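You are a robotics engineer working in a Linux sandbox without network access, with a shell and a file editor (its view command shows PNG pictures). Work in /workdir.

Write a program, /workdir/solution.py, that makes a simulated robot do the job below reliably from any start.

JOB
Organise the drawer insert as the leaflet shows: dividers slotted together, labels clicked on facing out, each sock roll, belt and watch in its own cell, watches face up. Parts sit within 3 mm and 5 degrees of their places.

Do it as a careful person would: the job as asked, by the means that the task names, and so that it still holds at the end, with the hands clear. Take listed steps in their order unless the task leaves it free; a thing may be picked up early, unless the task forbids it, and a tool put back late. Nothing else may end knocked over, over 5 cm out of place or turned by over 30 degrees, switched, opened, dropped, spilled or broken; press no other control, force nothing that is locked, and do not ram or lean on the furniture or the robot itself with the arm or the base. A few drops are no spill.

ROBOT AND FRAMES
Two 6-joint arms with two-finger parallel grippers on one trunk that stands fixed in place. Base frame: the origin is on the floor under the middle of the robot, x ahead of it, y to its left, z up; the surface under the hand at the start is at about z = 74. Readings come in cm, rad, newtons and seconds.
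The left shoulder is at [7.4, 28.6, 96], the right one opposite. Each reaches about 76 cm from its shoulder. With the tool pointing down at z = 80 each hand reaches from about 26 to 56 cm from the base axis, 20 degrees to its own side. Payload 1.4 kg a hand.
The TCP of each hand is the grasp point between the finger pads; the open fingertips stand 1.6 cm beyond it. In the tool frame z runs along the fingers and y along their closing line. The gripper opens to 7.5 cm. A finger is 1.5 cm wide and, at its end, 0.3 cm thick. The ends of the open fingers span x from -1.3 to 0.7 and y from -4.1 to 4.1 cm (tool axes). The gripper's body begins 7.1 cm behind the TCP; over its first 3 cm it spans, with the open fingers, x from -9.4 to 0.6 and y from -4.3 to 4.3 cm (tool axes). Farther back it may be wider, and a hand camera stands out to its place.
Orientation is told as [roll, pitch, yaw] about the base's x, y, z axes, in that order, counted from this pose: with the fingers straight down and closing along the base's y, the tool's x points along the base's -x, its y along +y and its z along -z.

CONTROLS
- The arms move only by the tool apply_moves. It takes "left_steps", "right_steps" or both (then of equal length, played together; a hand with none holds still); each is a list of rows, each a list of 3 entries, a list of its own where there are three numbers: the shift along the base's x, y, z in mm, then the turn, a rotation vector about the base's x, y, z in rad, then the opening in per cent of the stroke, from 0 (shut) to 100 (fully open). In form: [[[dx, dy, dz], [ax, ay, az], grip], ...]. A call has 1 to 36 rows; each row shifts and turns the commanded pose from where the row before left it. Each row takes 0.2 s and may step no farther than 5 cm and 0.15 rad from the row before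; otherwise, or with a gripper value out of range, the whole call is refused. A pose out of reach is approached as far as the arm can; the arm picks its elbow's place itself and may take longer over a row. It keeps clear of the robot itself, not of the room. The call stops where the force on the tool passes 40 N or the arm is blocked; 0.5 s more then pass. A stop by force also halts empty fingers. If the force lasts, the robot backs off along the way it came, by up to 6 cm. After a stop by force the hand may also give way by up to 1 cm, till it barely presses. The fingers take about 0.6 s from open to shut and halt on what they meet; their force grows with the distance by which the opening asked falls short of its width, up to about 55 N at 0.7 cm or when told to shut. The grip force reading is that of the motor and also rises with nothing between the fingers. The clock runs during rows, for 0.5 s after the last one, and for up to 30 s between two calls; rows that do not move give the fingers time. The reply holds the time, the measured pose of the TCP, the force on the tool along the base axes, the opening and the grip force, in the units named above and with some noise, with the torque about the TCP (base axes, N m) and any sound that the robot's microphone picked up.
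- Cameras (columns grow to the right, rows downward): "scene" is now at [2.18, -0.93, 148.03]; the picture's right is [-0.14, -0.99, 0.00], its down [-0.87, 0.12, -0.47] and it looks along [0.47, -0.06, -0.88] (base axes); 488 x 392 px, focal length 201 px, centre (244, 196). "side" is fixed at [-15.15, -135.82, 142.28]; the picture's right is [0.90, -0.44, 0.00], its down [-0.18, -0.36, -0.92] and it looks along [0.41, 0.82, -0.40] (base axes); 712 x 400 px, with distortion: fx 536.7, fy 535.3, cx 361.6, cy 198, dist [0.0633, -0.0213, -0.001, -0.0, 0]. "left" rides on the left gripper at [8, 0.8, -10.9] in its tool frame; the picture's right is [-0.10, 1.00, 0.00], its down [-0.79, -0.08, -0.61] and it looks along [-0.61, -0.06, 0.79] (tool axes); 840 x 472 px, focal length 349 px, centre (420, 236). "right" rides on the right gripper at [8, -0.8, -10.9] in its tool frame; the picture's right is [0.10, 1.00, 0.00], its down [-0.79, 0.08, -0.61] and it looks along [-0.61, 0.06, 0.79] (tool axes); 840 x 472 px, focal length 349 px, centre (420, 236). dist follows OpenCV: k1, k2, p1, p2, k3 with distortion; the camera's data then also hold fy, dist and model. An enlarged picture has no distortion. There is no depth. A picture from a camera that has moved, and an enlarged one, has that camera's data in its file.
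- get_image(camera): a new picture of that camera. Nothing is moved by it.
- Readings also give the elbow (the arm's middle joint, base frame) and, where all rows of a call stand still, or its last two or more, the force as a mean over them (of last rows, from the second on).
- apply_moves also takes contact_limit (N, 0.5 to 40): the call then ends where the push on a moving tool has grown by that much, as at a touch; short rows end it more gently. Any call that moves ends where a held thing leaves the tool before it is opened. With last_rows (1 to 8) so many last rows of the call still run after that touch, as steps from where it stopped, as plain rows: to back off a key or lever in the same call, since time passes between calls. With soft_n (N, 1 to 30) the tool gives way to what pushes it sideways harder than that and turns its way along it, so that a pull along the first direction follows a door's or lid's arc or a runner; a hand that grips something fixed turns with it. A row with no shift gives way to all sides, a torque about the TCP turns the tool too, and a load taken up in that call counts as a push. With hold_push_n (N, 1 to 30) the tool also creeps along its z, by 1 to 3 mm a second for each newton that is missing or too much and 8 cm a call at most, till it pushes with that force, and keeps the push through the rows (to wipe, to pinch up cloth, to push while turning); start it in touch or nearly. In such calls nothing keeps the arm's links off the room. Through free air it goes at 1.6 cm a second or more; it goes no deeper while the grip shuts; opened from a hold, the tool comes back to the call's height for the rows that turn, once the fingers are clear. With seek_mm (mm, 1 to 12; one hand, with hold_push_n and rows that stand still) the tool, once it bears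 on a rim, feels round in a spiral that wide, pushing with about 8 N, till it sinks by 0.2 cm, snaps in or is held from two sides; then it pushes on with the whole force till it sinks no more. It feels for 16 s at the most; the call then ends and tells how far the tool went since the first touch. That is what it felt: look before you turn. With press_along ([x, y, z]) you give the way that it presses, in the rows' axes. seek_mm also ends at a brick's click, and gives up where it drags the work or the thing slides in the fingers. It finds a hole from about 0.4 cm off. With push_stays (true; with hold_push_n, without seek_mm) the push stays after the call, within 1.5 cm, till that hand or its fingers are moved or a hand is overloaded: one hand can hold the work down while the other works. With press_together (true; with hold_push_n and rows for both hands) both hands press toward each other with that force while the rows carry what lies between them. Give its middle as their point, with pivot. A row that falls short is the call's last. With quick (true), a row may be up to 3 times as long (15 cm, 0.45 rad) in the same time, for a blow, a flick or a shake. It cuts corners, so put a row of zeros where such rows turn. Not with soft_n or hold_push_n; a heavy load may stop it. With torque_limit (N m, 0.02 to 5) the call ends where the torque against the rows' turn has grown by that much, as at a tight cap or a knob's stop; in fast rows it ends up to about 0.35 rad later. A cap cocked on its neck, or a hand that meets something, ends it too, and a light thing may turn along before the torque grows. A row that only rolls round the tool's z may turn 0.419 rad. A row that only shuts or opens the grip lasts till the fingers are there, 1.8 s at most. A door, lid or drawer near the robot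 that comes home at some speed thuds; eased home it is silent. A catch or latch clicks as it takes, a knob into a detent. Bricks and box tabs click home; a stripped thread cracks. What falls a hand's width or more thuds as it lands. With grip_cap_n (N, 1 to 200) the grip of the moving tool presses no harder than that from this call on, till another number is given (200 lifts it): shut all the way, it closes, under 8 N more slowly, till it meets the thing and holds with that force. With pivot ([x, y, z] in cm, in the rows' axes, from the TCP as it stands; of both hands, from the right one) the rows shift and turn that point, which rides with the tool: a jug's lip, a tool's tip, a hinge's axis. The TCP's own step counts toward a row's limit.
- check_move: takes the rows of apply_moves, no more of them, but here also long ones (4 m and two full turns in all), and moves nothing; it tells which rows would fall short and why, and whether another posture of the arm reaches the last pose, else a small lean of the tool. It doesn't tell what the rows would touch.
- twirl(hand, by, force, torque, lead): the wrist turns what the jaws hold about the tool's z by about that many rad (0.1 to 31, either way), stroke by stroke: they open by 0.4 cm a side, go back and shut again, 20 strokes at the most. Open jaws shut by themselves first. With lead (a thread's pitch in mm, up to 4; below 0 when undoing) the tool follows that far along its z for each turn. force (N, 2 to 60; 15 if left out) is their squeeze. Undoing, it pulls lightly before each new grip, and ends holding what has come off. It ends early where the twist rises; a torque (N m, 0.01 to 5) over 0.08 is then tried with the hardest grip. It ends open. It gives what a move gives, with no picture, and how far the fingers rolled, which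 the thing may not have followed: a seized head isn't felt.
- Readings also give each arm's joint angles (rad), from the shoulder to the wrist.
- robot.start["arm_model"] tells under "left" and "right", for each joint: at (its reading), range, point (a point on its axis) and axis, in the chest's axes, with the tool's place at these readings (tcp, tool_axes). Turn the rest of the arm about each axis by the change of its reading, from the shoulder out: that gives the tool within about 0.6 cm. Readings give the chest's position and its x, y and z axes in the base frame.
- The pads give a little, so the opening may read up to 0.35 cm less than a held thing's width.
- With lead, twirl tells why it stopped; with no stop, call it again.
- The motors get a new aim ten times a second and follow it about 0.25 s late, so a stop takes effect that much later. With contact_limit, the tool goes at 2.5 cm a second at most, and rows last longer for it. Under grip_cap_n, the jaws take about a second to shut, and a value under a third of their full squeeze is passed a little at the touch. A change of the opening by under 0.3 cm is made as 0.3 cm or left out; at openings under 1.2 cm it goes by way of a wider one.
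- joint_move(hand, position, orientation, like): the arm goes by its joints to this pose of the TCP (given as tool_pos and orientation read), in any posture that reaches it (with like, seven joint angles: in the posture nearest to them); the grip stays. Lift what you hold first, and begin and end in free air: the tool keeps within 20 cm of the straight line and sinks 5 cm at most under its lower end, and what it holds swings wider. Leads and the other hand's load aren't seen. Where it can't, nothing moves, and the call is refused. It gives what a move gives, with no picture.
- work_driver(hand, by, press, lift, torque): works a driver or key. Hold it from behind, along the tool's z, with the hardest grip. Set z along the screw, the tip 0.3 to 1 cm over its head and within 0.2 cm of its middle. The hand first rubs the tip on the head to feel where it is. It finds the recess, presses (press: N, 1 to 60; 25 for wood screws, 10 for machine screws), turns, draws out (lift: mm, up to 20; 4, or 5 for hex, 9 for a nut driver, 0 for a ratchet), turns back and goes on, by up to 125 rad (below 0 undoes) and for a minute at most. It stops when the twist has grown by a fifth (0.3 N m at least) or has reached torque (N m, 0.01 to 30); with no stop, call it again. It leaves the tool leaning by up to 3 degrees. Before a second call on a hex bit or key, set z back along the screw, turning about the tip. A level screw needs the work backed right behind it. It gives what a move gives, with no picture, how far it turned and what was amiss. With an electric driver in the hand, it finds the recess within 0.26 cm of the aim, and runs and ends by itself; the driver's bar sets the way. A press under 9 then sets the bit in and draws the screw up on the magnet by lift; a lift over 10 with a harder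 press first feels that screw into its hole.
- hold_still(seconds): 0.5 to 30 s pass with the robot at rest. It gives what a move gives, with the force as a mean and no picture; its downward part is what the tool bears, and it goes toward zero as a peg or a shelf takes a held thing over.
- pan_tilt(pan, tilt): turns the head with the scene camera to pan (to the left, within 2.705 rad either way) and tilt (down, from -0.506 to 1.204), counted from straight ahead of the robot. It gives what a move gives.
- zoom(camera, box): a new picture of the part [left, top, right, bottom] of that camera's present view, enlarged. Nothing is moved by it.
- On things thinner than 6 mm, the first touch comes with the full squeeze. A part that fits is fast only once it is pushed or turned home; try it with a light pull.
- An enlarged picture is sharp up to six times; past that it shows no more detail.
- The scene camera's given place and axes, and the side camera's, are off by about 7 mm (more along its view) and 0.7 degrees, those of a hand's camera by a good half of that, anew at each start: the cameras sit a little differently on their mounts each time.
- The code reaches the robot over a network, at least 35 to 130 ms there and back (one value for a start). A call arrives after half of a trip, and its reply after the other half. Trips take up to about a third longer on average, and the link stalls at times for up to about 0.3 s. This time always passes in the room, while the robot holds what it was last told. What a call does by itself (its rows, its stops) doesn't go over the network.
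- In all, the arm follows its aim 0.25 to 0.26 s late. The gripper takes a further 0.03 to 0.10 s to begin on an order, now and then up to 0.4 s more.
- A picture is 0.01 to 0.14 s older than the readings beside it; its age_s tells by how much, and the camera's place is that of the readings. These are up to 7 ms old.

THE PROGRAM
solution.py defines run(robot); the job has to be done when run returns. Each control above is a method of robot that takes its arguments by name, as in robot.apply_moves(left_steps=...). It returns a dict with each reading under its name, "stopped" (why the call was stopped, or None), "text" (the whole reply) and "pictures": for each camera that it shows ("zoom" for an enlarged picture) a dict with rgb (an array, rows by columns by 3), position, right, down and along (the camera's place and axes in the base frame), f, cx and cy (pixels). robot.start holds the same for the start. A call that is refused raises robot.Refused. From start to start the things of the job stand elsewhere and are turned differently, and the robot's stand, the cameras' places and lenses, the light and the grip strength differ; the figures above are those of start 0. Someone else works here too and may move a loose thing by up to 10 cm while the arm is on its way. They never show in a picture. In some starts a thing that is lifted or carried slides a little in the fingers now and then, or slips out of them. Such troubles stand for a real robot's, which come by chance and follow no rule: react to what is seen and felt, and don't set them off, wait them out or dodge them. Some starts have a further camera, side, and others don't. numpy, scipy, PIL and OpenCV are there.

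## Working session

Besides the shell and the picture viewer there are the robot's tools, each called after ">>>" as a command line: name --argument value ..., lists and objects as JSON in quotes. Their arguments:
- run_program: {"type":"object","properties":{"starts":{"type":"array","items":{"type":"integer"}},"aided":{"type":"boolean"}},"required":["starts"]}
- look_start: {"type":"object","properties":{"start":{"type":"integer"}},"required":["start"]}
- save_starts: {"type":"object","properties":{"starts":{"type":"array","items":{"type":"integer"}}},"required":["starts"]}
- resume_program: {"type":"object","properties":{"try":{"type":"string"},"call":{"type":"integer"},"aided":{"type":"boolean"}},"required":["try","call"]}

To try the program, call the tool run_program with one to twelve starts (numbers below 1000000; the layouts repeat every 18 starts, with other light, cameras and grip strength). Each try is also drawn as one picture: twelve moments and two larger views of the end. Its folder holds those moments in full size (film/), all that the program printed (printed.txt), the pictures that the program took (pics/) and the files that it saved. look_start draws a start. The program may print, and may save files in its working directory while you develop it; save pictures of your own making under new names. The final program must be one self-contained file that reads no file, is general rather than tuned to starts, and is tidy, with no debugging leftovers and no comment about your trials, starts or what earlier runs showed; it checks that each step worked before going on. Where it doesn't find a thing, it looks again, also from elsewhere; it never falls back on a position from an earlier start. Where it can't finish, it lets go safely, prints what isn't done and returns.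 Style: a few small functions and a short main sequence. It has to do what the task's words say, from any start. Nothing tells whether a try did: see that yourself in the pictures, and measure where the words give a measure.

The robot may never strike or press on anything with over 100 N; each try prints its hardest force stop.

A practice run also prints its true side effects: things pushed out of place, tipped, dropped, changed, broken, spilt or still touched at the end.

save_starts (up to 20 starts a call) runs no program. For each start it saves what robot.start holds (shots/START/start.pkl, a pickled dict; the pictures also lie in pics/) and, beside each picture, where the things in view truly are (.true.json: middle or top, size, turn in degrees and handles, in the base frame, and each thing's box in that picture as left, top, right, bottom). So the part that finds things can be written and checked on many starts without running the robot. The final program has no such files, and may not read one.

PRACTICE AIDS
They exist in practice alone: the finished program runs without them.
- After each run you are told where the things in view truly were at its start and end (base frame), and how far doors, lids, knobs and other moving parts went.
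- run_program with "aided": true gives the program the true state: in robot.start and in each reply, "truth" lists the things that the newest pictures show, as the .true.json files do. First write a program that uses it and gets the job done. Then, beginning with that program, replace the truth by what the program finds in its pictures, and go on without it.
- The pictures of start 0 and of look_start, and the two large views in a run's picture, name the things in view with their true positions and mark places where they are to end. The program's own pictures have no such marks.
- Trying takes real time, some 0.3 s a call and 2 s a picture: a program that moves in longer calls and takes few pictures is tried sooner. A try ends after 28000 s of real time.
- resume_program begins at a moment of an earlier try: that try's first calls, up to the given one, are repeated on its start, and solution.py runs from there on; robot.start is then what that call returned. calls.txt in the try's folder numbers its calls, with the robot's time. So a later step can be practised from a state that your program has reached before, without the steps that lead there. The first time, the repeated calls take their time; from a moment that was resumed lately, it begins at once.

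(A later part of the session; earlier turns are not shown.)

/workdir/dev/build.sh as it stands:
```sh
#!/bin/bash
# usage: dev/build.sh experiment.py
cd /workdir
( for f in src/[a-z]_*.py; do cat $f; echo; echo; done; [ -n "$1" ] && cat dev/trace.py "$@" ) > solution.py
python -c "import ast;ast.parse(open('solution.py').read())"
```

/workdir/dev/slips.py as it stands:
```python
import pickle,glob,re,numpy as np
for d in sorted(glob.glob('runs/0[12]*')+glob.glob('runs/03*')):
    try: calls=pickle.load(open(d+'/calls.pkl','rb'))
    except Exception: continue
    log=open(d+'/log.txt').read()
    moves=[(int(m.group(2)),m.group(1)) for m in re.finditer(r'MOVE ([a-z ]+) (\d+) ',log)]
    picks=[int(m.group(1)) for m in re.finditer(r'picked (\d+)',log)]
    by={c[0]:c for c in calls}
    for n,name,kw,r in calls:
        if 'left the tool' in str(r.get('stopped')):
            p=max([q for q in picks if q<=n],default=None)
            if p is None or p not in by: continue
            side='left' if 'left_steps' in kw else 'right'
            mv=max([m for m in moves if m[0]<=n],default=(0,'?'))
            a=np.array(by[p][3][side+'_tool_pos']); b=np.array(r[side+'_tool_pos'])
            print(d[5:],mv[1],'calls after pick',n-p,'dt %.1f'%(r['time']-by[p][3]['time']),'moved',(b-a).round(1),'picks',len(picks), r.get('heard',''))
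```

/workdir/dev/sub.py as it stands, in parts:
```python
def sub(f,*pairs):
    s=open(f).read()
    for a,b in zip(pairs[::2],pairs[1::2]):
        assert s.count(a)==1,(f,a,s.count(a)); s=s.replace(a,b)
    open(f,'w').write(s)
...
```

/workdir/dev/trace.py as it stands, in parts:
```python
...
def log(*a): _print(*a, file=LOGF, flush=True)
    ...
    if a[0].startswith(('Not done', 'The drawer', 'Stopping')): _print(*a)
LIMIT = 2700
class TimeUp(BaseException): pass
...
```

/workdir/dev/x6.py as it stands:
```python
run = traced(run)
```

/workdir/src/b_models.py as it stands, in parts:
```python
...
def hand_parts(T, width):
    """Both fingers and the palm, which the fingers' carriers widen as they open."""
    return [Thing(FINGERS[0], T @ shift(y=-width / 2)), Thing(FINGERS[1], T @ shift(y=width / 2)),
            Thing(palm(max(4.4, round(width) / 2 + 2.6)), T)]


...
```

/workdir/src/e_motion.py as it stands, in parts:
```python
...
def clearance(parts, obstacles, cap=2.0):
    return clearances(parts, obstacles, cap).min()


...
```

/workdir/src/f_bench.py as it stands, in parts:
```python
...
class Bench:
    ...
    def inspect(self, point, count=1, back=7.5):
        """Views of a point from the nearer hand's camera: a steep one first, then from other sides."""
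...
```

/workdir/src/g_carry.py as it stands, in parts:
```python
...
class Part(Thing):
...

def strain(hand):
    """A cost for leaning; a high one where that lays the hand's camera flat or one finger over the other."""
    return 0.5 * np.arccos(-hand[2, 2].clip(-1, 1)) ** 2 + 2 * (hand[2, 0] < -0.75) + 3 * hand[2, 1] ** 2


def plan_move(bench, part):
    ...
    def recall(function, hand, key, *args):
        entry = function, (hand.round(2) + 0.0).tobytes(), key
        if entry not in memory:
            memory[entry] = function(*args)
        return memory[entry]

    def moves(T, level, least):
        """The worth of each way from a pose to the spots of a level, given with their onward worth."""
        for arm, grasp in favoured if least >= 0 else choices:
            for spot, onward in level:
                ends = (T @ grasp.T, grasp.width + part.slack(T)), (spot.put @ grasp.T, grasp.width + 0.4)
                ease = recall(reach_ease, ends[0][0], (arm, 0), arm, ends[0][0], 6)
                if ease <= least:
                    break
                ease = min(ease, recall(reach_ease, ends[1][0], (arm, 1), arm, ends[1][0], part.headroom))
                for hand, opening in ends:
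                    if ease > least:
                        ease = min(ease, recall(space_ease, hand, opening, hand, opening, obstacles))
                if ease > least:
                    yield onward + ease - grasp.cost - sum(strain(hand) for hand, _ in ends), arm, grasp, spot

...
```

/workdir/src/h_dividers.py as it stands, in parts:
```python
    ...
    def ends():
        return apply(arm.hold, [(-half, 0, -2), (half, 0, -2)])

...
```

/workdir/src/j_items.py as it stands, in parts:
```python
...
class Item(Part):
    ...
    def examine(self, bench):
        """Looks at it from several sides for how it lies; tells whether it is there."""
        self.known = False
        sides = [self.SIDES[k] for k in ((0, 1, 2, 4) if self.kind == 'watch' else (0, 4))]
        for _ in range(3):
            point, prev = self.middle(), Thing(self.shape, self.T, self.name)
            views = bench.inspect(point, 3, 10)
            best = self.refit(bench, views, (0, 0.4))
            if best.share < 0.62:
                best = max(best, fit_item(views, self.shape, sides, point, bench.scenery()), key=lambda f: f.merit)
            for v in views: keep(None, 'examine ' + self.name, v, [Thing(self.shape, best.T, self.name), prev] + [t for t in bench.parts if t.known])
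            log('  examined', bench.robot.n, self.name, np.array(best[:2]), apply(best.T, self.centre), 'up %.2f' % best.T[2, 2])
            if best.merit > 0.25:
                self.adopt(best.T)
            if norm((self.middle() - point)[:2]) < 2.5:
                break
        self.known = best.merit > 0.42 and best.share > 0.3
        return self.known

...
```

```bash
cd /workdir && cp -r src src_w9 && cat dev/sub.py && python - <<'E'
exec(open('dev/sub.py').read())
sub('j_items',"""            views = bench.inspect(point, 3, 10)
""","""            views = bench.inspect(point, 3, 10)
            if not views:
                return False
""")
sub('g_carry',"""                if ease > least:
                    yield onward""","""                if ease > least and recall(shuts_freely, ends[0][0], 0, ends[0][0], grasp.width, obstacles):
                    yield onward""",
"""def strain(hand):""","""def shuts_freely(hand, width, obstacles):
    return clearance(hand_parts(hand, width)[:2], obstacles, 0.1) > 0


def strain(hand):""")
E
sed -i 's/^LIMIT = 2700/LIMIT = 4200/' dev/trace.py; dev/build.sh dev/x6.py; cat dev/m10.py; ls dev
```

```text
def sub(f,*pairs):
    s=open(f).read()
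    for a,b in zip(pairs[::2],pairs[1::2]):
        assert s.count(a)==1,(f,a,s.count(a)); s=s.replace(a,b)
    open(f,'w').write(s)
def between(f,a,b,new):
    s=open(f).read(); i=s.index(a); j=s.index(b,i) if b else len(s); open(f,'w').write(s[:i]+new+s[j:])
__name__='x'; exec(open('/workdir/dev/s4.py').read()); exec(open('/workdir/dev/mock.py').read())
for lay in map(int,sys.argv[1:]):
    b=mock(lay,True); print('LAYOUT',lay)
    for l in b.labels: l.T=l.place
    b.unseen=[]
    for it,t in zip(b.items,true_items(lay)): it.T=t.T
    for grp in (b.items[:6],b.items[6:10]):
      for it in grp+grp:
        if not it.done: print(' ',it.name,it.T[:2,3].round(),chain_plan(b,it),flush=True)
S_023_start22_right.pkl
a1.py
a2.py
a3.py
a4.py
a5.py
b1.py
b10.py
b2.py
b3.py
b4.py
b5.py
b6.py
b6.sh
b7.py
b8.py
b9.py
base0.py
build.sh
c1.py
c2.py
c3.py
cal22.pkl
cal8.py
ck.py
crops.pkl
d1.py
d2.py
d3.py
e1.py
e2.py
e3.py
e4.py
e5.py
env.py
ex
ex.py
exkeys.pkl
fit8c.pkl
g.pkl
g1.py
g2.py
g3.py
g4.py
g5.py
g6.py
g7.py
i1.py
i2.py
i3.py
i4.py
i5.py
i6.py
it.sh
it2.sh
items3.pkl
items3b.pkl
k.pkl
k1.py
k10.py
k11.py
k12.py
k13.py
k14.py
k15.py
k16.py
k17.py
k18.py
k2.py
k3.py
k4.py
k5.py
k6.py
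k7.py
k8.py
k9.py
kin.py
l1.py
l2.py
l3.py
l4.py
l5.py
l6.py
l7.py
lab.py
labT.pkl
labelset.pkl
labfit.py
lg.sh
lib.py
m0.png
m1.png
m1.py
m10.py
m11.py
m12.py
m2.png
m2.py
m3.py
m4.py
m5.py
m6.py
m7.py
m8.py
m9.py
mock.py
models0.py
mont.py
s1.py
s2.py
s3.py
s4.py
s5.py
s6.py
s7.py
sceneT.pkl
sceneT8.pkl
sceneX.pkl
scn.py
show.py
sight23.pkl
slips.py
sub.py
t.png
t1.py
t2.png
tile.py
trace.py
truth.py
v1.py
v2.py
v3.py
v4.py
v5.py
v6.py
vis.py
vis2.py
x1.py
x10.py
x11.py
x12.py
x2.py
x3.py
x4.py
x5.py
x6.py
x7.py
x8.py
x9.py
Traceback (most recent call last):
  File "<stdin>", line 2, in <module>
  File "<string>", line 2, in sub
FileNotFoundError: [Errno 2] No such file or directory: 'j_items'
```

```bash
cd /workdir && cat > dev/sub.py <<'E'
def _p(f): return f if '.' in f else '/workdir/src/%s.py'%f
def sub(f,*pairs):
    f=_p(f); s=open(f).read()
    for a,b in zip(pairs[::2],pairs[1::2]):
        assert s.count(a)==1,(f,a,s.count(a)); s=s.replace(a,b)
    open(f,'w').write(s)
def between(f,a,b,new):
    f=_p(f); s=open(f).read(); i=s.index(a); j=s.index(b,i) if b else len(s); open(f,'w').write(s[:i]+new+s[j:])
E
python - <<'E'
exec(open('dev/sub.py').read())
sub('j_items',"""            views = bench.inspect(point, 3, 10)
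""","""            views = bench.inspect(point, 3, 10)
            if not views:
                return False
""")
sub('g_carry',"""                if ease > least:
                    yield onward""","""                if ease > least and recall(shuts_freely, ends[0][0], 0, ends[0][0], grasp.width, obstacles):
                    yield onward""",
"""def strain(hand):""","""def shuts_freely(hand, width, obstacles):
    return clearance(hand_parts(hand, width)[:2], obstacles, 0.1) > 0


def strain(hand):""")
E
dev/build.sh dev/x6.py; cat dev/mock.py; timeout 250 python dev/m10.py 3 | cut -c1-200
```

```text
exec(open('/workdir/dev/lib.py').read())
def log(*a): pass
def keep(*a): pass
LAY={0:(35.5,-4),1:(45.9,-4),2:(40.5,1),3:(40.5,6),4:(40.5,6),5:(45.5,11),6:(39.9,1.9),7:(45.5,-4),8:(35.5,6),9:(40.5,6),10:(40.5,1),11:(45.5,6),12:(50.4,-3.5),13:(45.5,11),14:(45.5,6),15:(50.5,6),16:(40.5,11),17:(45.5,-4)}
def mock(lay,seated=True):
    class R: start=pickle.load(open('shots/0/start.pkl','rb'))
    b=Bench(R,make_dividers(),make_labels(),make_items()); base=inv(shift(*LAY[lay],74.8)); b.limits=[Thing(PLATFORM,base),Thing(PLATFORM,base@shift(1.3)),BEYOND]
    for a in b.arms: a.calibration.foot=base@FEET[a.side]; a.update(a.reply)
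    if seated:
        for d in b.dividers: d.T=d.place
    return b
def desc(T):
    R=T[:3,:3]; return 'yaw %.0f lean %.0f'%(np.arctan2(-R[0,1],R[1,1])/DEG,np.sign(-R[2,0])*np.arccos(min(1,-R[2,2]))/DEG)
def chain_plan(b,P):
    out=[]; t=time.time()
    for _ in range(6):
        arm,g,spot=plan_move(b,P)
        if not arm: out.append('FAIL'); break
        out.append('%s w%.1f c%.1f [%s e%.1f/%.1f] -> %s(%.0f,%.0f)[%s e%.1f/%.1f]'%(arm.side[0],g.width,g.cost,desc(P.T@g.T),reach_ease(arm,P.T@g.T,6),space_ease(P.T@g.T,g.width+P.slack(P.T),b.things(P)),spot.way.__name__[:4],*spot.put[:2,3],desc(spot.put@g.T),reach_ease(arm,spot.put@g.T,P.headroom),space_ease(spot.put@g.T,g.width+.4,b.things(P)))); P.T=spot.rest
        if norm(gap(P.T,P.place)[:3])<0.1: P.done=True; break
    return '%.0fs '%(time.time()-t)+' | '.join(out)
LAYOUT 3
  white sock [  6. -22.] 0s l w5.6 c0.8 [yaw -6 lean 46 e0.5/0.3] -> set_(8,11)[yaw -0 lean 46 e1.0/0.1]
  grey sock [-11. -31.] 0s r w4.9 c0.0 [yaw 90 lean 41 e0.6/1.0] -> set_(0,11)[yaw 90 lean 41 e1.0/0.8]
  black sock [  6. -40.] 0s r w4.9 c0.4 [yaw -84 lean 28 e1.0/1.0] -> set_(-8,11)[yaw 90 lean 28 e1.0/0.3]
  pink sock [ -2. -22.] 1s l w4.9 c0.0 [yaw -96 lean 28 e0.5/1.0] -> set_(8,4)[yaw -90 lean 28 e1.0/0.4]
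  teal sock [ 17. -21.] 0s r w5.6 c0.8 [yaw 3 lean 28 e1.0/1.0] -> set_(0,4)[yaw -0 lean 28 e1.0/0.2]
  red sock [ -5. -39.] 1s r w4.9 c0.0 [yaw 44 lean 20 e1.0/1.0] -> set_(-8,4)[yaw 90 lean 20 e1.0/0.4]
  black belt [ 17. -36.] 3s r w5.7 c0.4 [yaw -22 lean 20 e1.0/1.0] -> set_(8,-4)[yaw 45 lean 20 e0.5/0.4]
  brown belt [-11. -22.] 8s r w5.7 c0.4 [yaw 110 lean 10 e1.0/1.0] -> set_(0,-4)[yaw 90 lean 10 e0.8/0.1]
  cream belt [ -4. -30.] 7s r w5.7 c0.4 [yaw -6 lean 10 e1.0/1.0] -> set_(-8,-4)[yaw 45 lean 10 e1.0/0.4]
  gold watch [ 14. -50.] 1s r w4.5 c0.0 [yaw 8 lean 20 e1.0/1.0] -> set_(8,-11)[yaw 90 lean 20 e1.0/0.7]
```

>>> run_program --starts '[84,85,86,87,88,89,90,91,92,93,94,95]'

```text
start 84: the program ran to its end; ended at 2767 s after 1290 calls; force stops 0; side effects: none; picture: runs/031_start84/film.png
truly, at the start (base frame, cm): drawer insert middle [50.4, -3.5, 78.0], turned -92.0 degrees; long divider middle [53.0, 17.0, 76.8], turned -2.0 degrees; long divider middle [53.1, 20.8, 76.8], turned -2.0 degrees; short divider middle [53.2, 24.6, 76.8], turned -2.0 degrees; short divider middle [53.4, 28.4, 76.8], turned -2.0 degrees; short divider middle [53.5, 32.2, 76.8], turned -2.0 degrees; sock roll middle [56.2, -25.6, 77.2], turned -98.0 degrees; sock roll middle [38.6, -33.9, 77.2], turned -92.0 degrees; sock roll middle [55.7, -43.2, 77.2], turned -86.0 degrees; sock roll middle [47.5, -25.4, 77.2], turned -98.0 degrees; sock roll middle [64.7, -34.7, 77.2], turned -92.0 degrees; sock roll middle [47.0, -43.0, 77.2], turned -86.0 degrees; coiled belt middle [61.1, -52.8, 75.5], turned 11.0 degrees; coiled belt middle [35.9, -25.7, 76.3], turned 85.0 degrees; coiled belt middle [47.3, -34.2, 76.3], turned 128.0 degrees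; padded watch middle [64.9, -25.9, 77.0], turned -92.0 degrees
truly, at the end (base frame, cm): drawer insert middle [50.4, -3.4, 78.0], turned -92.0 degrees; long divider middle [54.4, -3.5, 77.6], turned -92.0 degrees; long divider middle [46.5, -3.3, 77.6], turned -92.0 degrees; short divider middle [50.2, -10.9, 77.6], turned -2.0 degrees; short divider middle [50.5, -3.4, 77.6], turned -2.0 degrees; short divider middle [50.7, 4.1, 77.6], turned -2.0 degrees; sock roll middle [58.9, 7.7, 78.0], turned 89.0 degrees; sock roll middle [50.8, 7.8, 78.0], turned -92.0 degrees; sock roll middle [42.8, 8.1, 78.0], turned 88.0 degrees; sock roll middle [58.4, 0.2, 78.0], turned -92.0 degrees; sock roll middle [50.5, 0.5, 78.0], turned -91.0 degrees; sock roll middle [42.5, 0.5, 78.0], turned 88.0 degrees; coiled belt middle [58.6, -7.2, 77.1], turned 86.0 degrees; coiled belt middle [50.4, -6.9, 77.1], turned 70.0 degrees; coiled belt middle [42.1, -7.1, 77.1], turned -82.0 degrees; padded watch middle [58.2, -14.8, 77.8], turned -92.0 degrees
Not done: brown belt

start 85: the program ran to its end; ended at 2451 s after 1122 calls; force stops 0; side effects: none; picture: runs/031_start85/film.png
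truly, at the start (base frame, cm): drawer insert middle [45.5, 11.0, 78.0], turned -90.0 degrees; long divider middle [47.5, 31.5, 76.8], turned 0.0 degrees; long divider middle [47.5, 35.3, 76.8], turned 0.0 degrees; short divider middle [47.5, 39.1, 76.8], turned 0.0 degrees; short divider middle [47.5, 42.9, 76.8], turned 0.0 degrees; short divider middle [47.5, 46.7, 76.8], turned 0.0 degrees; sock roll middle [51.9, -11.0, 77.2], turned -96.0 degrees; sock roll middle [34.5, -19.8, 77.2], turned -90.0 degrees; sock roll middle [51.9, -28.6, 77.2], turned -84.0 degrees; sock roll middle [43.2, -11.0, 77.2], turned -96.0 degrees; sock roll middle [60.6, -19.8, 77.2], turned -90.0 degrees; sock roll middle [43.6, -30.3, 77.2], turned -58.0 degrees; coiled belt middle [62.8, -32.3, 76.3], turned -76.0 degrees; coiled belt middle [34.5, -11.0, 76.3], turned 20.0 degrees; coiled belt middle [43.2, -19.8, 76.3], turned 130.0 degrees; padded watch middle [60.6, -11.0, 77.0], turned -90.0 degrees
truly, at the end (base frame, cm): drawer insert middle [45.4, 11.0, 78.0], turned -90.0 degrees; long divider middle [49.4, 11.1, 77.6], turned -90.0 degrees; long divider middle [41.4, 11.1, 77.6], turned -90.0 degrees; short divider middle [45.5, 3.5, 77.6], turned 0.0 degrees; short divider middle [45.4, 11.0, 77.6], turned 0.0 degrees; short divider middle [45.4, 18.5, 77.6], turned 0.0 degrees; sock roll middle [53.5, 22.2, 78.0], turned -91.0 degrees; sock roll middle [45.4, 22.3, 78.0], turned -90.0 degrees; sock roll middle [37.5, 22.2, 78.0], turned 90.0 degrees; sock roll middle [55.0, -0.1, 78.0], turned -86.0 degrees; sock roll middle [45.4, 14.8, 78.0], turned -90.0 degrees; sock roll middle [37.6, 14.8, 78.0], turned 90.0 degrees; coiled belt middle [53.4, 7.2, 77.1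], turned -71.0 degrees; coiled belt middle [45.5, 7.4, 77.1], turned 80.0 degrees; coiled belt middle [37.4, 7.2, 77.1], turned -104.0 degrees; padded watch middle [60.6, -11.0, 77.0], turned -90.0 degrees
Not done: pink sock, gold watch

start 86: the program ran to its end; ended at 2578 s after 1198 calls; force stops 0; side effects: none; picture: runs/031_start86/film.png
truly, at the start (base frame, cm): drawer insert middle [45.5, 6.0, 78.0], turned -90.0 degrees; long divider middle [47.5, 26.5, 76.8], turned 0.0 degrees; long divider middle [47.5, 30.3, 76.8], turned 0.0 degrees; short divider middle [47.5, 34.1, 76.8], turned 0.0 degrees; short divider middle [47.5, 37.9, 76.8], turned 0.0 degrees; short divider middle [47.5, 41.7, 76.8], turned 0.0 degrees; sock roll middle [51.9, -16.0, 77.2], turned -96.0 degrees; sock roll middle [34.5, -24.8, 77.2], turned -90.0 degrees; sock roll middle [51.9, -33.6, 77.2], turned -84.0 degrees; sock roll middle [43.2, -16.0, 77.2], turned -96.0 degrees; sock roll middle [60.1, -19.6, 77.2], turned -54.0 degrees; sock roll middle [40.5, -34.5, 77.2], turned 7.0 degrees; coiled belt middle [60.6, -33.6, 76.3], turned -90.0 degrees; coiled belt middle [34.5, -16.0, 76.3], turned 20.0 degrees; coiled belt middle [43.2, -24.8, 76.3], turned 130.0 degrees; padded watch middle [55.6, -43.5, 76.2], turned 174.0 degrees
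truly, at the end (base frame, cm): drawer insert middle [45.5, 6.0, 78.0], turned -90.0 degrees; long divider middle [49.5, 6.1, 77.6], turned -90.0 degrees; long divider middle [41.5, 6.1, 77.6], turned -90.0 degrees; short divider middle [45.6, -1.4, 77.6], turned 0.0 degrees; short divider middle [45.5, 6.0, 77.6], turned 0.0 degrees; short divider middle [45.5, 13.5, 77.6], turned 0.0 degrees; sock roll middle [53.3, 17.3, 78.0], turned -90.0 degrees; sock roll middle [45.5, 17.2, 78.0], turned -90.0 degrees; sock roll middle [37.6, 17.4, 78.0], turned 89.0 degrees; sock roll middle [53.5, 9.9, 78.0], turned -90.0 degrees; sock roll middle [45.4, 9.6, 78.0], turned -91.0 degrees; sock roll middle [37.5, 9.9, 78.0], turned 91.0 degrees; coiled belt middle [53.5, 2.2, 77.1], turned 0.0 degrees; coiled belt middle [45.6, 2.2, 77.1], turned 20.0 degrees; coiled belt middle [37.5, 2.2, 77.1], turned -95.0 degrees; padded watch middle [53.5, -5.1, 77.8], turned -88.0 degrees
The drawer insert is organised.

start 87: the program ran to its end; ended at 77 s after 26 calls; force stops 0; side effects: none; picture: runs/031_start87/film.png
truly, at the start (base frame, cm): drawer insert middle [50.5, 6.0, 78.0], turned -90.0 degrees; long divider middle [52.5, 26.5, 76.8], turned 0.0 degrees; long divider middle [52.5, 30.3, 76.8], turned 0.0 degrees; short divider middle [52.5, 34.1, 76.8], turned 0.0 degrees; short divider middle [52.5, 37.9, 76.8], turned 0.0 degrees; short divider middle [52.5, 41.7, 76.8], turned 0.0 degrees; sock roll middle [56.9, -16.0, 77.2], turned -96.0 degrees; sock roll middle [39.5, -24.8, 77.2], turned -90.0 degrees; sock roll middle [56.9, -33.6, 77.2], turned -84.0 degrees; sock roll middle [48.2, -16.0, 77.2], turned -96.0 degrees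; sock roll middle [64.9, -27.8, 77.2], turned 92.0 degrees; sock roll middle [48.2, -33.6, 77.2], turned -84.0 degrees; coiled belt middle [66.1, -36.9, 76.3], turned -39.0 degrees; coiled belt middle [39.7, -17.6, 76.3], turned -1.0 degrees; coiled belt middle [48.2, -24.8, 76.3], turned 130.0 degrees; padded watch middle [68.4, -10.2, 77.0], turned 119.0 degrees
truly, at the end (base frame, cm): drawer insert middle [50.5, 6.0, 78.0], turned -90.0 degrees; long divider middle [52.5, 26.5, 76.8], turned 0.0 degrees; long divider middle [52.5, 30.3, 76.8], turned 0.0 degrees; short divider middle [52.5, 34.1, 76.8], turned 0.0 degrees; short divider middle [52.5, 37.9, 76.8], turned 0.0 degrees; short divider middle [52.5, 41.7, 76.8], turned 0.0 degrees; sock roll middle [56.9, -16.0, 77.2], turned -96.0 degrees; sock roll middle [39.5, -24.8, 77.2], turned -90.0 degrees; sock roll middle [56.9, -33.6, 77.2], turned -84.0 degrees; sock roll middle [48.2, -16.0, 77.2], turned -96.0 degrees; sock roll middle [64.9, -27.8, 77.2], turned 92.0 degrees; sock roll middle [48.2, -33.6, 77.2], turned -84.0 degrees; coiled belt middle [66.1, -36.9, 76.3], turned -39.0 degrees; coiled belt middle [39.7, -17.6, 76.3], turned -1.0 degrees; coiled belt middle [48.2, -24.8, 76.3], turned 130.0 degrees; padded watch middle [68.4, -10.2, 77.0], turned 119.0 degrees
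Stopping: the right arm could not be calibrated
Not done: back long divider, front long divider, right short divider, middle short divider, left short divider, pink label, green label, yellow label, white sock, grey sock, black sock, pink sock, teal sock, red sock, black belt, brown belt, cream belt, gold watch, blue watch, red watch

start 88: the program ran to its end; ended at 2651 s after 1155 calls; force stops 0; side effects: none; picture: runs/031_start88/film.png
truly, at the start (base frame, cm): drawer insert middle [40.5, 11.0, 78.0], turned -90.0 degrees; long divider middle [42.5, 31.5, 76.8], turned 0.0 degrees; long divider middle [42.5, 35.3, 76.8], turned 0.0 degrees; short divider middle [42.5, 39.1, 76.8], turned 0.0 degrees; short divider middle [42.5, 42.9, 76.8], turned 0.0 degrees; short divider middle [42.5, 46.7, 76.8], turned 0.0 degrees; sock roll middle [46.9, -11.0, 77.2], turned -96.0 degrees; sock roll middle [29.5, -19.8, 77.2], turned -90.0 degrees; sock roll middle [46.9, -28.6, 77.2], turned -84.0 degrees; sock roll middle [38.2, -11.0, 77.2], turned -96.0 degrees; sock roll middle [49.9, -37.7, 76.4], turned 79.0 degrees; sock roll middle [38.2, -28.6, 77.2], turned -84.0 degrees; coiled belt middle [55.6, -28.6, 76.3], turned -90.0 degrees; coiled belt middle [29.5, -11.0, 76.3], turned 20.0 degrees; coiled belt middle [38.2, -19.8, 76.3], turned 130.0 degrees; padded watch middle [57.2, -20.3, 77.0], turned 7.0 degrees
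truly, at the end (base frame, cm): drawer insert middle [40.5, 11.0, 78.0], turned -90.0 degrees; long divider middle [44.5, 11.0, 77.6], turned -90.0 degrees; long divider middle [36.5, 11.0, 77.6], turned -90.0 degrees; short divider middle [40.5, 3.5, 77.6], turned 0.0 degrees; short divider middle [40.5, 11.0, 77.6], turned 0.0 degrees; short divider middle [40.5, 18.6, 77.6], turned 0.0 degrees; sock roll middle [48.7, 22.2, 78.0], turned -92.0 degrees; sock roll middle [40.4, 22.3, 78.0], turned -91.0 degrees; sock roll middle [32.4, 22.4, 78.0], turned 91.0 degrees; sock roll middle [48.4, 14.7, 78.0], turned -91.0 degrees; sock roll middle [40.5, 14.7, 78.0], turned 88.0 degrees; sock roll middle [32.4, 14.8, 78.0], turned -90.0 degrees; coiled belt middle [48.4, 7.1, 77.1], turned 31.0 degrees; coiled belt middle [40.6, 7.1, 77.1], turned -53.0 degrees; coiled belt middle [32.3, 7.1, 77.1], turned -110.0 degrees; padded watch middle [48.4, -0.1, 77.8], turned 92.0 degrees
The drawer insert is organised.

start 89: the program ran to its end; ended at 2771 s after 1280 calls; force stops 0; side effects: none; picture: runs/031_start89/film.png
truly, at the start (base frame, cm): drawer insert middle [45.5, -4.0, 78.0], turned -90.0 degrees; long divider middle [47.5, 16.5, 76.8], turned 0.0 degrees; long divider middle [47.5, 20.3, 76.8], turned 0.0 degrees; short divider middle [47.5, 24.1, 76.8], turned 0.0 degrees; short divider middle [47.5, 27.9, 76.8], turned 0.0 degrees; short divider middle [47.5, 31.7, 76.8], turned 0.0 degrees; sock roll middle [51.1, -24.6, 77.2], turned 173.0 degrees; sock roll middle [32.4, -37.2, 77.2], turned 23.0 degrees; sock roll middle [51.9, -43.6, 77.2], turned -84.0 degrees; sock roll middle [43.2, -26.0, 77.2], turned -96.0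 degrees; sock roll middle [62.2, -30.0, 77.2], turned -38.0 degrees; sock roll middle [43.2, -43.6, 77.2], turned -84.0 degrees; coiled belt middle [61.8, -53.8, 75.5], turned -55.0 degrees; coiled belt middle [34.5, -26.0, 76.3], turned 20.0 degrees; coiled belt middle [43.2, -34.8, 76.3], turned 130.0 degrees; padded watch middle [62.8, -22.1, 77.0], turned 2.0 degrees
truly, at the end (base frame, cm): drawer insert middle [45.3, -3.9, 78.0], turned -89.0 degrees; long divider middle [49.3, -3.8, 77.6], turned -89.0 degrees; long divider middle [41.3, -3.9, 77.6], turned -89.0 degrees; short divider middle [45.4, -11.3, 77.6], turned 0.0 degrees; short divider middle [45.3, -3.8, 77.6], turned 1.0 degrees; short divider middle [45.2, 3.6, 77.6], turned 1.0 degrees; sock roll middle [53.0, 7.3, 78.0], turned 91.0 degrees; sock roll middle [44.6, 7.3, 78.0], turned 90.0 degrees; sock roll middle [37.4, 7.3, 78.0], turned 90.0 degrees; sock roll middle [53.2, 0.0, 78.0], turned -90.0 degrees; sock roll middle [45.2, -0.2, 78.0], turned 89.0 degrees; sock roll middle [37.2, -0.2, 78.0], turned 91.0 degrees; coiled belt middle [53.5, -7.4, 77.1], turned 167.0 degrees; coiled belt middle [45.3, -7.6, 77.1], turned -160.0 degrees; coiled belt middle [37.4, -7.6, 77.1], turned 175.0 degrees; padded watch middle [53.4, -15.1, 77.8], turned 89.0 degrees
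Not done: grey sock

start 90: the program ran to its end; ended at 2388 s after 1035 calls; force stops 0; side effects: none; picture: runs/031_start90/film.png
truly, at the start (base frame, cm): drawer insert middle [35.5, -4.0, 78.0], turned -90.0 degrees; long divider middle [37.5, 16.5, 76.8], turned 0.0 degrees; long divider middle [37.5, 20.3, 76.8], turned 0.0 degrees; short divider middle [37.5, 24.1, 76.8], turned 0.0 degrees; short divider middle [37.5, 27.9, 76.8], turned 0.0 degrees; short divider middle [37.5, 31.7, 76.8], turned 0.0 degrees; sock roll middle [41.9, -26.0, 77.2], turned -96.0 degrees; sock roll middle [24.5, -34.8, 77.2], turned -90.0 degrees; sock roll middle [41.9, -43.6, 77.2], turned -84.0 degrees; sock roll middle [33.2, -26.0, 77.2], turned -96.0 degrees; sock roll middle [50.6, -30.6, 77.2], turned 127.0 degrees; sock roll middle [33.8, -45.8, 77.2], turned -98.0 degrees; coiled belt middle [50.6, -43.6, 76.3], turned -90.0 degrees; coiled belt middle [24.5, -26.0, 76.3], turned 20.0 degrees; coiled belt middle [33.2, -34.8, 76.3], turned 130.0 degrees; padded watch middle [53.0, -53.6, 76.2], turned 159.0 degrees
truly, at the end (base frame, cm): drawer insert middle [35.5, -3.9, 78.0], turned -90.0 degrees; long divider middle [39.5, -3.9, 77.6], turned -90.0 degrees; long divider middle [31.5, -3.9, 77.6], turned -90.0 degrees; short divider middle [35.5, -11.4, 77.6], turned 0.0 degrees; short divider middle [35.5, -3.9, 77.6], turned 0.0 degrees; short divider middle [35.5, 3.6, 77.6], turned 0.0 degrees; sock roll middle [43.5, 7.3, 78.0], turned -90.0 degrees; sock roll middle [35.4, 7.2, 78.0], turned -89.0 degrees; sock roll middle [27.5, 7.2, 78.0], turned 90.0 degrees; sock roll middle [43.5, 0.0, 78.0], turned -90.0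 degrees; sock roll middle [35.5, -0.1, 78.0], turned -90.0 degrees; sock roll middle [27.4, 0.0, 78.0], turned 91.0 degrees; coiled belt middle [43.4, -7.7, 77.1], turned 116.0 degrees; coiled belt middle [35.5, -7.4, 77.1], turned 140.0 degrees; coiled belt middle [27.4, -7.6, 77.1], turned -155.0 degrees; padded watch middle [43.6, -15.2, 77.8], turned -88.0 degrees
The drawer insert is organised.

start 91: the program ran to its end; ended at 2314 s after 1022 calls; force stops 0; side effects: none; picture: runs/031_start91/film.png
truly, at the start (base frame, cm): drawer insert middle [45.9, -4.0, 78.0], turned -91.0 degrees; long divider middle [48.2, 16.4, 76.8], turned -1.0 degrees; long divider middle [48.2, 20.2, 76.8], turned -1.0 degrees; short divider middle [48.3, 24.0, 76.8], turned -1.0 degrees; short divider middle [48.4, 27.8, 76.8], turned -1.0 degrees; short divider middle [48.4, 31.6, 76.8], turned -1.0 degrees; sock roll middle [51.9, -26.1, 77.2], turned -97.0 degrees; sock roll middle [34.4, -34.7, 77.2], turned -91.0 degrees; sock roll middle [51.7, -43.7, 77.2], turned -85.0 degrees; sock roll middle [43.2, -26.0, 77.2], turned -97.0 degrees; sock roll middle [60.5, -35.1, 77.2], turned -91.0 degrees; sock roll middle [43.0, -43.6, 77.2], turned -85.0 degrees; coiled belt middle [60.6, -48.8, 76.2], turned 144.0 degrees; coiled belt middle [34.5, -25.9, 76.3], turned 19.0 degrees; coiled belt middle [43.1, -34.8, 76.3], turned 129.0 degrees; padded watch middle [62.1, -25.4, 77.0], turned 55.0 degrees
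truly, at the end (base frame, cm): drawer insert middle [45.9, -4.0, 78.0], turned -91.0 degrees; long divider middle [49.9, -4.1, 77.6], turned -91.0 degrees; long divider middle [41.9, -3.9, 77.6], turned -91.0 degrees; short divider middle [45.7, -11.5, 77.6], turned -1.0 degrees; short divider middle [45.9, -4.0, 77.6], turned -1.0 degrees; short divider middle [46.0, 3.5, 77.6], turned -1.0 degrees; sock roll middle [54.1, 7.0, 78.0], turned -92.0 degrees; sock roll middle [46.0, 7.3, 78.0], turned -91.0 degrees; sock roll middle [37.9, 7.3, 78.0], turned 89.0 degrees; sock roll middle [53.9, -0.3, 78.0], turned -91.0 degrees; sock roll middle [46.1, -0.2, 78.0], turned -90.0 degrees; sock roll middle [37.8, -0.2, 78.0], turned 89.0 degrees; coiled belt middle [53.7, -7.9, 77.1], turned -125.0 degrees; coiled belt middle [45.7, -7.7, 77.1], turned -157.0 degrees; coiled belt middle [37.6, -7.7, 77.1], turned -111.0 degrees; padded watch middle [53.7, -15.4, 77.8], turned 88.0 degrees
Not done: pink label

start 92: the program ran to its end; ended at 2145 s after 937 calls; force stops 0; side effects: none; picture: runs/031_start92/film.png
truly, at the start (base frame, cm): drawer insert middle [40.5, 1.0, 78.0], turned -90.0 degrees; long divider middle [42.5, 21.5, 76.8], turned 0.0 degrees; long divider middle [42.5, 25.3, 76.8], turned 0.0 degrees; short divider middle [42.5, 29.1, 76.8], turned 0.0 degrees; short divider middle [42.5, 32.9, 76.8], turned 0.0 degrees; short divider middle [42.5, 36.7, 76.8], turned 0.0 degrees; sock roll middle [46.9, -21.0, 77.2], turned -96.0 degrees; sock roll middle [26.2, -30.8, 77.2], turned 58.0 degrees; sock roll middle [46.9, -38.6, 77.2], turned -84.0 degrees; sock roll middle [38.2, -21.0, 77.2], turned -96.0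 degrees; sock roll middle [56.5, -28.2, 77.2], turned 8.0 degrees; sock roll middle [38.2, -38.6, 77.2], turned -84.0 degrees; coiled belt middle [55.6, -38.6, 76.3], turned -90.0 degrees; coiled belt middle [29.5, -21.0, 76.3], turned 20.0 degrees; coiled belt middle [39.8, -31.1, 76.3], turned 2.0 degrees; padded watch middle [55.6, -21.0, 77.0], turned -90.0 degrees
truly, at the end (base frame, cm): drawer insert middle [40.5, 1.2, 78.0], turned -90.0 degrees; long divider middle [44.5, 1.1, 77.6], turned -90.0 degrees; long divider middle [36.6, 1.2, 77.6], turned -90.0 degrees; short divider middle [40.5, -6.3, 77.6], turned 0.0 degrees; short divider middle [40.5, 1.2, 77.6], turned 0.0 degrees; short divider middle [40.6, 8.7, 77.6], turned 0.0 degrees; sock roll middle [48.5, 12.4, 78.0], turned -90.0 degrees; sock roll middle [40.7, 12.4, 78.0], turned 89.0 degrees; sock roll middle [32.5, 12.4, 78.0], turned 89.0 degrees; sock roll middle [48.6, 4.8, 78.0], turned -91.0 degrees; sock roll middle [40.4, 4.9, 78.0], turned 90.0 degrees; sock roll middle [32.7, 4.9, 78.0], turned 90.0 degrees; coiled belt middle [48.4, -2.8, 77.1], turned -16.0 degrees; coiled belt middle [40.5, -2.5, 77.1], turned 95.0 degrees; coiled belt middle [32.6, -2.5, 77.1], turned 60.0 degrees; padded watch middle [48.4, -10.2, 77.8], turned -90.0 degrees
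The drawer insert is organised.

start 93: the program ran to its end; ended at 3092 s after 1450 calls; force stops 0; side effects: none; picture: runs/031_start93/film.png
truly, at the start (base frame, cm): drawer insert middle [40.5, 6.0, 78.0], turned -90.0 degrees; long divider middle [42.5, 26.5, 76.8], turned 0.0 degrees; long divider middle [42.5, 30.3, 76.8], turned 0.0 degrees; short divider middle [42.5, 34.1, 76.8], turned 0.0 degrees; short divider middle [42.5, 37.9, 76.8], turned 0.0 degrees; short divider middle [42.5, 41.7, 76.8], turned 0.0 degrees; sock roll middle [46.9, -16.0, 77.2], turned -96.0 degrees; sock roll middle [29.5, -24.8, 77.2], turned -90.0 degrees; sock roll middle [46.9, -33.6, 77.2], turned -84.0 degrees; sock roll middle [38.2, -16.0, 77.2], turned -96.0 degrees; sock roll middle [57.2, -15.0, 77.2], turned 93.0 degrees; sock roll middle [35.3, -32.9, 77.2], turned -136.0 degrees; coiled belt middle [57.2, -30.1, 76.3], turned 128.0 degrees; coiled belt middle [29.5, -16.0, 76.3], turned 20.0 degrees; coiled belt middle [36.9, -24.4, 76.3], turned -96.0 degrees; padded watch middle [55.0, -43.7, 76.2], turned -172.0 degrees
truly, at the end (base frame, cm): drawer insert middle [40.7, 4.1, 78.0], turned -92.0 degrees; long divider middle [44.7, 4.0, 77.6], turned -92.0 degrees; long divider middle [36.7, 4.3, 77.6], turned -92.0 degrees; short divider middle [40.4, -3.4, 77.6], turned -2.0 degrees; short divider middle [40.6, 4.1, 77.6], turned -2.0 degrees; short divider middle [40.9, 11.6, 77.6], turned -2.0 degrees; sock roll middle [48.9, 15.1, 78.0], turned -92.0 degrees; sock roll middle [40.9, 15.4, 78.0], turned -92.0 degrees; sock roll middle [33.0, 15.7, 78.0], turned 88.0 degrees; sock roll middle [48.6, 7.6, 78.0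], turned -92.0 degrees; sock roll middle [40.8, 7.8, 78.0], turned 87.0 degrees; sock roll middle [32.8, 8.3, 78.0], turned -91.0 degrees; coiled belt middle [48.5, 0.1, 77.1], turned 80.0 degrees; coiled belt middle [40.6, 0.1, 77.1], turned 32.0 degrees; coiled belt middle [32.7, 0.8, 77.1], turned 38.0 degrees; padded watch middle [48.5, -7.3, 77.8], turned -92.0 degrees
The drawer insert is organised.

start 94: the program ran to its end; ended at 2407 s after 1060 calls; force stops 0; side effects: none; picture: runs/031_start94/film.png
truly, at the start (base frame, cm): drawer insert middle [40.5, 6.0, 78.0], turned -90.0 degrees; long divider middle [42.5, 26.5, 76.8], turned 0.0 degrees; long divider middle [42.5, 30.3, 76.8], turned 0.0 degrees; short divider middle [42.5, 34.1, 76.8], turned 0.0 degrees; short divider middle [42.5, 37.9, 76.8], turned 0.0 degrees; short divider middle [42.5, 41.7, 76.8], turned 0.0 degrees; sock roll middle [46.9, -16.0, 77.2], turned -96.0 degrees; sock roll middle [29.5, -24.8, 77.2], turned -90.0 degrees; sock roll middle [46.9, -33.6, 77.2], turned -84.0 degrees; sock roll middle [39.9, -16.1, 77.2], turned 2.0 degrees; sock roll middle [55.1, -27.4, 77.2], turned -70.0 degrees; sock roll middle [38.0, -35.1, 77.2], turned -96.0 degrees; coiled belt middle [51.4, -43.6, 75.5], turned -136.0 degrees; coiled belt middle [29.5, -16.0, 76.3], turned 20.0 degrees; coiled belt middle [38.2, -24.8, 76.3], turned 130.0 degrees; padded watch middle [56.0, -18.5, 77.0], turned -48.0 degrees
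truly, at the end (base frame, cm): drawer insert middle [40.5, 6.1, 78.0], turned -90.0 degrees; long divider middle [44.4, 6.1, 77.6], turned -90.0 degrees; long divider middle [36.5, 6.1, 77.6], turned -90.0 degrees; short divider middle [40.4, -1.4, 77.6], turned 0.0 degrees; short divider middle [40.5, 6.1, 77.6], turned 0.0 degrees; short divider middle [40.5, 13.6, 77.6], turned 0.0 degrees; sock roll middle [48.6, 17.2, 78.0], turned 88.0 degrees; sock roll middle [40.3, 17.2, 78.0], turned -90.0 degrees; sock roll middle [32.4, 17.5, 78.0], turned 89.0 degrees; sock roll middle [48.5, 9.6, 78.0], turned -92.0 degrees; sock roll middle [40.5, 9.8, 78.0], turned 90.0 degrees; sock roll middle [32.5, 10.1, 78.0], turned 90.0 degrees; coiled belt middle [48.5, 2.2, 77.1], turned -1.0 degrees; coiled belt middle [40.5, 2.3, 77.1], turned 96.0 degrees; coiled belt middle [32.6, 2.4, 77.1], turned 71.0 degrees; padded watch middle [48.5, -5.2, 77.8], turned 90.0 degrees
The drawer insert is organised.

start 95: the program ran to its end; ended at 2757 s after 1235 calls; force stops 0; side effects: none; picture: runs/031_start95/film.png
truly, at the start (base frame, cm): drawer insert middle [45.5, 11.0, 78.0], turned -90.0 degrees; long divider middle [47.5, 31.5, 76.8], turned 0.0 degrees; long divider middle [47.5, 35.3, 76.8], turned 0.0 degrees; short divider middle [47.5, 39.1, 76.8], turned 0.0 degrees; short divider middle [47.5, 42.9, 76.8], turned 0.0 degrees; short divider middle [47.5, 46.7, 76.8], turned 0.0 degrees; sock roll middle [51.9, -11.0, 77.2], turned -96.0 degrees; sock roll middle [31.5, -20.2, 77.2], turned -99.0 degrees; sock roll middle [51.9, -28.6, 77.2], turned -84.0 degrees; sock roll middle [43.2, -11.0, 77.2], turned -96.0 degrees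; sock roll middle [52.9, -37.8, 76.4], turned 26.0 degrees; sock roll middle [43.2, -28.6, 77.2], turned -84.0 degrees; coiled belt middle [59.4, -22.9, 76.3], turned 72.0 degrees; coiled belt middle [33.0, -11.8, 76.3], turned 79.0 degrees; coiled belt middle [43.2, -19.8, 76.3], turned 130.0 degrees; padded watch middle [63.1, -9.2, 77.0], turned 120.0 degrees
truly, at the end (base frame, cm): drawer insert middle [45.5, 11.1, 78.0], turned -90.0 degrees; long divider middle [49.5, 11.1, 77.6], turned -90.0 degrees; long divider middle [41.5, 11.1, 77.6], turned -90.0 degrees; short divider middle [45.4, 3.6, 77.6], turned 0.0 degrees; short divider middle [45.5, 11.1, 77.6], turned 0.0 degrees; short divider middle [45.5, 18.6, 77.6], turned 0.0 degrees; sock roll middle [53.6, 22.4, 78.0], turned -90.0 degrees; sock roll middle [45.3, 22.3, 78.0], turned -91.0 degrees; sock roll middle [37.5, 22.4, 78.0], turned -90.0 degrees; sock roll middle [53.3, 14.8, 78.0], turned -92.0 degrees; sock roll middle [45.6, 14.7, 78.0], turned 88.0 degrees; sock roll middle [37.5, 14.7, 78.0], turned -90.0 degrees; coiled belt middle [53.4, 7.2, 77.1], turned 178.0 degrees; coiled belt middle [45.5, 7.0, 77.1], turned -72.0 degrees; coiled belt middle [37.6, 7.4, 77.1], turned 55.0 degrees; padded watch middle [53.5, 0.1, 77.8], turned 89.0 degrees
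Not done: black sock
```

```bash
cd /workdir && cat > dev/tr.sh <<'E'
#!/bin/bash
for d in /workdir/runs/$1_start*; do echo "== ${d##*start} moves $(grep -c ^MOVE $d/log.txt)"; grep -E "^(PRINT|NO PLAN|TIME|DROP)" $d/log.txt | grep -v "organised\|for practice" | sed -E 's/^PRINT //; s/ +/ /g; s/; the commanded.*//' | cut -c1-${2:-110}; done
E
chmod +x dev/tr.sh; dev/tr.sh 031; cat runs/031_start87/log.txt | cut -c1-200
```

```text
== 84 moves 29
NO PLAN back long divider [[ 1. 0. 0. 2. ]
NO PLAN brown belt [[ 0.9 0.44 0. -0.01]
NO PLAN brown belt [[ 0.97 0.24 0. -0.03]
NO PLAN brown belt [[ 0.97 0.24 0. -0.03]
1290 Not done: brown belt
== 85 moves 27
269 pink label: it does not go over the wall; trying again
595 pink sock: the left arm stopped: stopped in row 9 (left hand): the held thing left the tool
NO PLAN pink sock [[ 1. -0.07 0. 9.6 ]
NO PLAN pink sock [[ 1. -0.06 0. 9.59]
NO PLAN gold watch [[ 1. 0. 0.02 15.1 ]
940 blue watch: the fingers do not get down beside it
963 blue watch: the fingers do not get down beside it
NO PLAN gold watch [[ 1. -0.01 0. 15.1 ]
NO PLAN pink sock [[ 1. -0.06 0. 9.59]
NO PLAN gold watch [[ 1. -0.01 0. 15.1 ]
1122 Not done: pink sock, gold watch
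== 86 moves 29
559 white sock: the hand has caught on something
626 grey sock: the right arm stopped: stopped in row 10 (right hand): the held thing left the tool
765 pink sock: the hand has caught on something
== 87 moves 0
24 Stopping: the right arm could not be calibrated
26 Not done: back long divider, front long divider, right short divider, middle short divider, left short divi
== 88 moves 28
909 brown belt: the left arm stopped: stopped in row 7 (left hand): the held thing left the tool
== 89 moves 29
NO PLAN grey sock [[-1. 0. 0. -0.7 ]
NO PLAN grey sock [[-1. 0.01 0. -0.85]
NO PLAN grey sock [[-1. 0.01 0. -0.85]
1280 Not done: grey sock
== 90 moves 27
795 black belt: the right arm stopped: stopped in row 10 (right hand): the held thing left the tool
== 91 moves 24
125 back long divider: it does not go down its slots; trying again
NO PLAN pink label [[ 0.01 0.02 1. 10.24]
NO PLAN pink label [[ 0.01 0.02 1. 10.24]
752 black belt: the right arm stopped: stopped in row 9 (right hand): the held thing left the tool
815 brown belt: the fingers did not catch it
898 gold watch: the hand has caught on something
1022 Not done: pink label
== 92 moves 24
== 93 moves 28
379 green label: it does not go over the wall; trying again
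404 green label: it does not go over the wall; trying again
490 green label: it does not go over the wall; trying again
515 green label: it does not go over the wall; trying again
520 green label: a pose is out of reach of the left arm; trying again
520 green label: a pose is out of reach of the left arm
601 green label: it does not go over the wall; trying again
621 green label: it does not go over the wall; trying again
642 green label: it does not go over the wall; trying again
667 green label: it does not go over the wall
1042 pink sock: the fingers do not get down beside it
== 94 moves 25
== 95 moves 29
457 yellow label: the hand has caught on something
865 teal sock: the hand has caught on something; trying again
NO PLAN black sock [[ 1. -0. -0.05 -8.05]
1235 Not done: black sock
kit 0.7629019278939719
look 10 right share 0.75 at [-2.84 -4.66 19.98] moved [-0.88 -0.76  0.07] [-0.93  2.82  1.75] t 0.6
look 12 right share 0.75 at [ -6.2  -13.31  20.08] moved [-0.2   0.7   0.15] [0.72 0.09 0.03] t 0.5
look 14 right share 0.77 at [ 0.58 -2.63 14.96] moved [ 0.36 -0.47 -0.25] [-0.39 -0.45 -0.3 ] t 0.2
look 16 right share 0.75 at [  2.2  -21.74  13.44] moved [ 0.23  0.04 -0.13] [-0.28  0.22  0.24] t 0.3
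look 18 right share 0.76 at [-8.35  3.98 13.38] moved [ 0.24 -0.07  0.1 ] [-0.07 -0.25 -0.07] t 0.2
look 20 right share 0.80 at [-0.82  0.28 12.2 ] moved [-0.59  0.34 -0.21] [0.13 0.2  0.39] t 0.2
look 22 right share 0.85 at [ -3.71 -15.91  12.62] moved [ 0.34 -0.16  0.24] [ 0.1  -0.41 -0.15] t 0.2
look 24 right share 0.77 at [ 5.82  5.87 12.84] moved [-0.27  0.13 -0.24] [-0.07  0.27  0.33] t 0.2
mount right 0.6549943841241036 [  8.51  -0.84 -11.36] 8
PRINT 24 Stopping: the right arm could not be calibrated
PRINT 26 Not done: back long divider, front long divider, right short divider, middle short divider, left short divider, pink label, green label, yellow label, white sock, grey sock, black sock, pink 
```

```bash
cd /workdir && sed -i "s/for d in sorted(.*/import sys\nfor d in sorted(glob.glob('runs\/'+sys.argv[1]+'*')):/" dev/slips.py && timeout 300 python dev/slips.py 031; for s in 85 86 88 90 91; do grep -B6 -A8 "PRINT.*left the tool" runs/031_start$s/log.txt | grep -E "^MOVE|picked|examined|judged" | sed -E 's/ +/ /g' | cut -c1-170; echo; done
```

```text
031_start85 pink sock calls after pick 2 dt 6.3 moved [ 9.7 19.2 11. ] picks 25 
031_start86 grey sock calls after pick 1 dt 3.6 moved [ 0.1 -0.1  6. ] picks 27 
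031_start88 brown belt calls after pick 1 dt 2.6 moved [ 0.2 -0.1  4.7] picks 28 
031_start90 black belt calls after pick 1 dt 3.3 moved [-0.   0.1  5.8] picks 27 
031_start91 black belt calls after pick 2 dt 5.7 moved [ 0.5 19.4  7. ] picks 23 
MOVE pink sock 582 left 4.9 from [ -2.19 -22. -0.08] [yaw -96 lean 28] to [8. 3.75 0.95] [yaw -90 lean 28] set_down t 1232.6
 picked 593 width 4.77 of 4.9 force 16.3 [ 0.02 -0.08 0.04]
 examined 606 pink sock [0.87 0.79] [ 9.62 -11.05 3.37] up -1.00

MOVE grey sock 610 right 4.9 from [-10.96 -30.88 -0.08] [yaw 89 lean 27] to [ 0. -3.75 0.95] [yaw 90 lean 28] set_down t 1086.7
 picked 625 width 4.75 of 4.9 force 16.2 [0.05 0.06 0.07]
 examined 636 grey sock [0.81 0.67] [-10.98 -30.42 2.46] up 1.00
 judged grey sock 43.1 0.0 False
MOVE grey sock 636 right 4.9 from [-10.98 -30.42 0. ] [yaw 90 lean 28] to [ 0. -3.75 0.95] [yaw 90 lean 28] set_down t 1274.3

MOVE brown belt 896 left 5.7 from [-11.02 -21.87 -0.03] [yaw -120 lean -1] to [ 0. -3.75 0.95] [yaw -90 lean 0] set_down t 1949.5
 picked 908 width 5.58 of 5.7 force 16.0 [-0.01 -0.1 0.13]
 examined 921 brown belt [0.81 0.69] [-11.24 -22.05 1.51] up -1.00
 judged brown belt 21.49 0.0 False
MOVE brown belt 921 left 5.7 from [-11.24 -22.05 0. ] [yaw -16 lean 0] to [ 0. -3.75 0.95] [yaw -90 lean 0] set_down t 1993.4

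MOVE black belt 782 right 5.7 from [ 14.74 -40.13 -0. ] [yaw -120 lean 2] to [ 8. -3.75 1.4 ] [yaw 90 lean 0] set_down t 1772.0
 picked 794 width 5.58 of 5.7 force 15.9 [0.08 0.07 0.04]
 examined 805 black belt [0.72 0.68] [ 14.78 -39.45 1.61] up -1.00
 judged black belt 36.34 0.0 False
MOVE black belt 805 right 5.7 from [ 14.78 -39.45 0. ] [yaw -113 lean 0] to [ 8. -3.75 1.4 ] [yaw 90 lean 0] set_down t 1869.8

 judged black belt 41.4 14.2 False
MOVE black belt 739 right 5.7 from [ 15.35 -44.48 0.08] [yaw -30 lean 30] to [ 8. -3.75 1.9 ] [yaw 45 lean 35] set_down t 1658.7
 picked 750 width 5.6 of 5.7 force 15.9 [-0.07 0.1 -0.16]
 examined 765 black belt [0.83 0.72] [ 15.99 -33.12 1.49] up 1.00
```

```bash
cd /workdir && for r in 023 024 025 026 027 028 029 030 031; do for d in runs/${r}_*; do echo -n "${d#runs/}:$(grep -c 'picked' $d/log.txt)/$(grep -c '^#.*left the tool' $d/log.txt) "; done; echo; done 2>/dev/null | sed 's/_start/_/g'
```

```text
023_18:0/0 023_21:21/0 023_22:17/0 023_25:0/0 023_29:26/1 023_33:10/0 
024_*:/ 
025_*:/ 
026_36:19/0 026_37:17/0 026_38:16/0 026_39:15/0 026_40:17/0 026_41:14/0 026_42:16/0 026_43:19/0 026_44:22/0 026_45:17/0 026_48:9/0 026_53:1/0 
027_36:18/0 027_37:24/4 027_38:20/0 027_39:19/0 027_41:21/0 027_43:19/0 027_44:23/0 027_45:19/0 027_47:25/2 027_48:21/0 027_51:6/0 027_53:21/0 
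028_51:0/0 
029_54:26/1 029_55:30/1 029_56:19/1 029_57:27/0 029_59:28/0 029_60:29/0 029_61:20/1 029_62:16/0 029_64:30/0 029_65:24/0 029_66:18/0 029_68:25/0 
030_72:33/0 030_73:9/0 030_74:25/0 030_75:27/0 030_76:28/0 030_77:26/0 030_78:26/0 030_79:27/0 030_80:10/0 030_81:31/0 030_82:21/0 030_83:23/0 
031_84:29/0 031_85:25/1 031_86:27/1 031_87:0/0 031_88:28/1 031_89:29/0 031_90:27/1 031_91:23/1 031_92:24/0 031_93:27/0 031_94:25/0 031_95:28/0 
```

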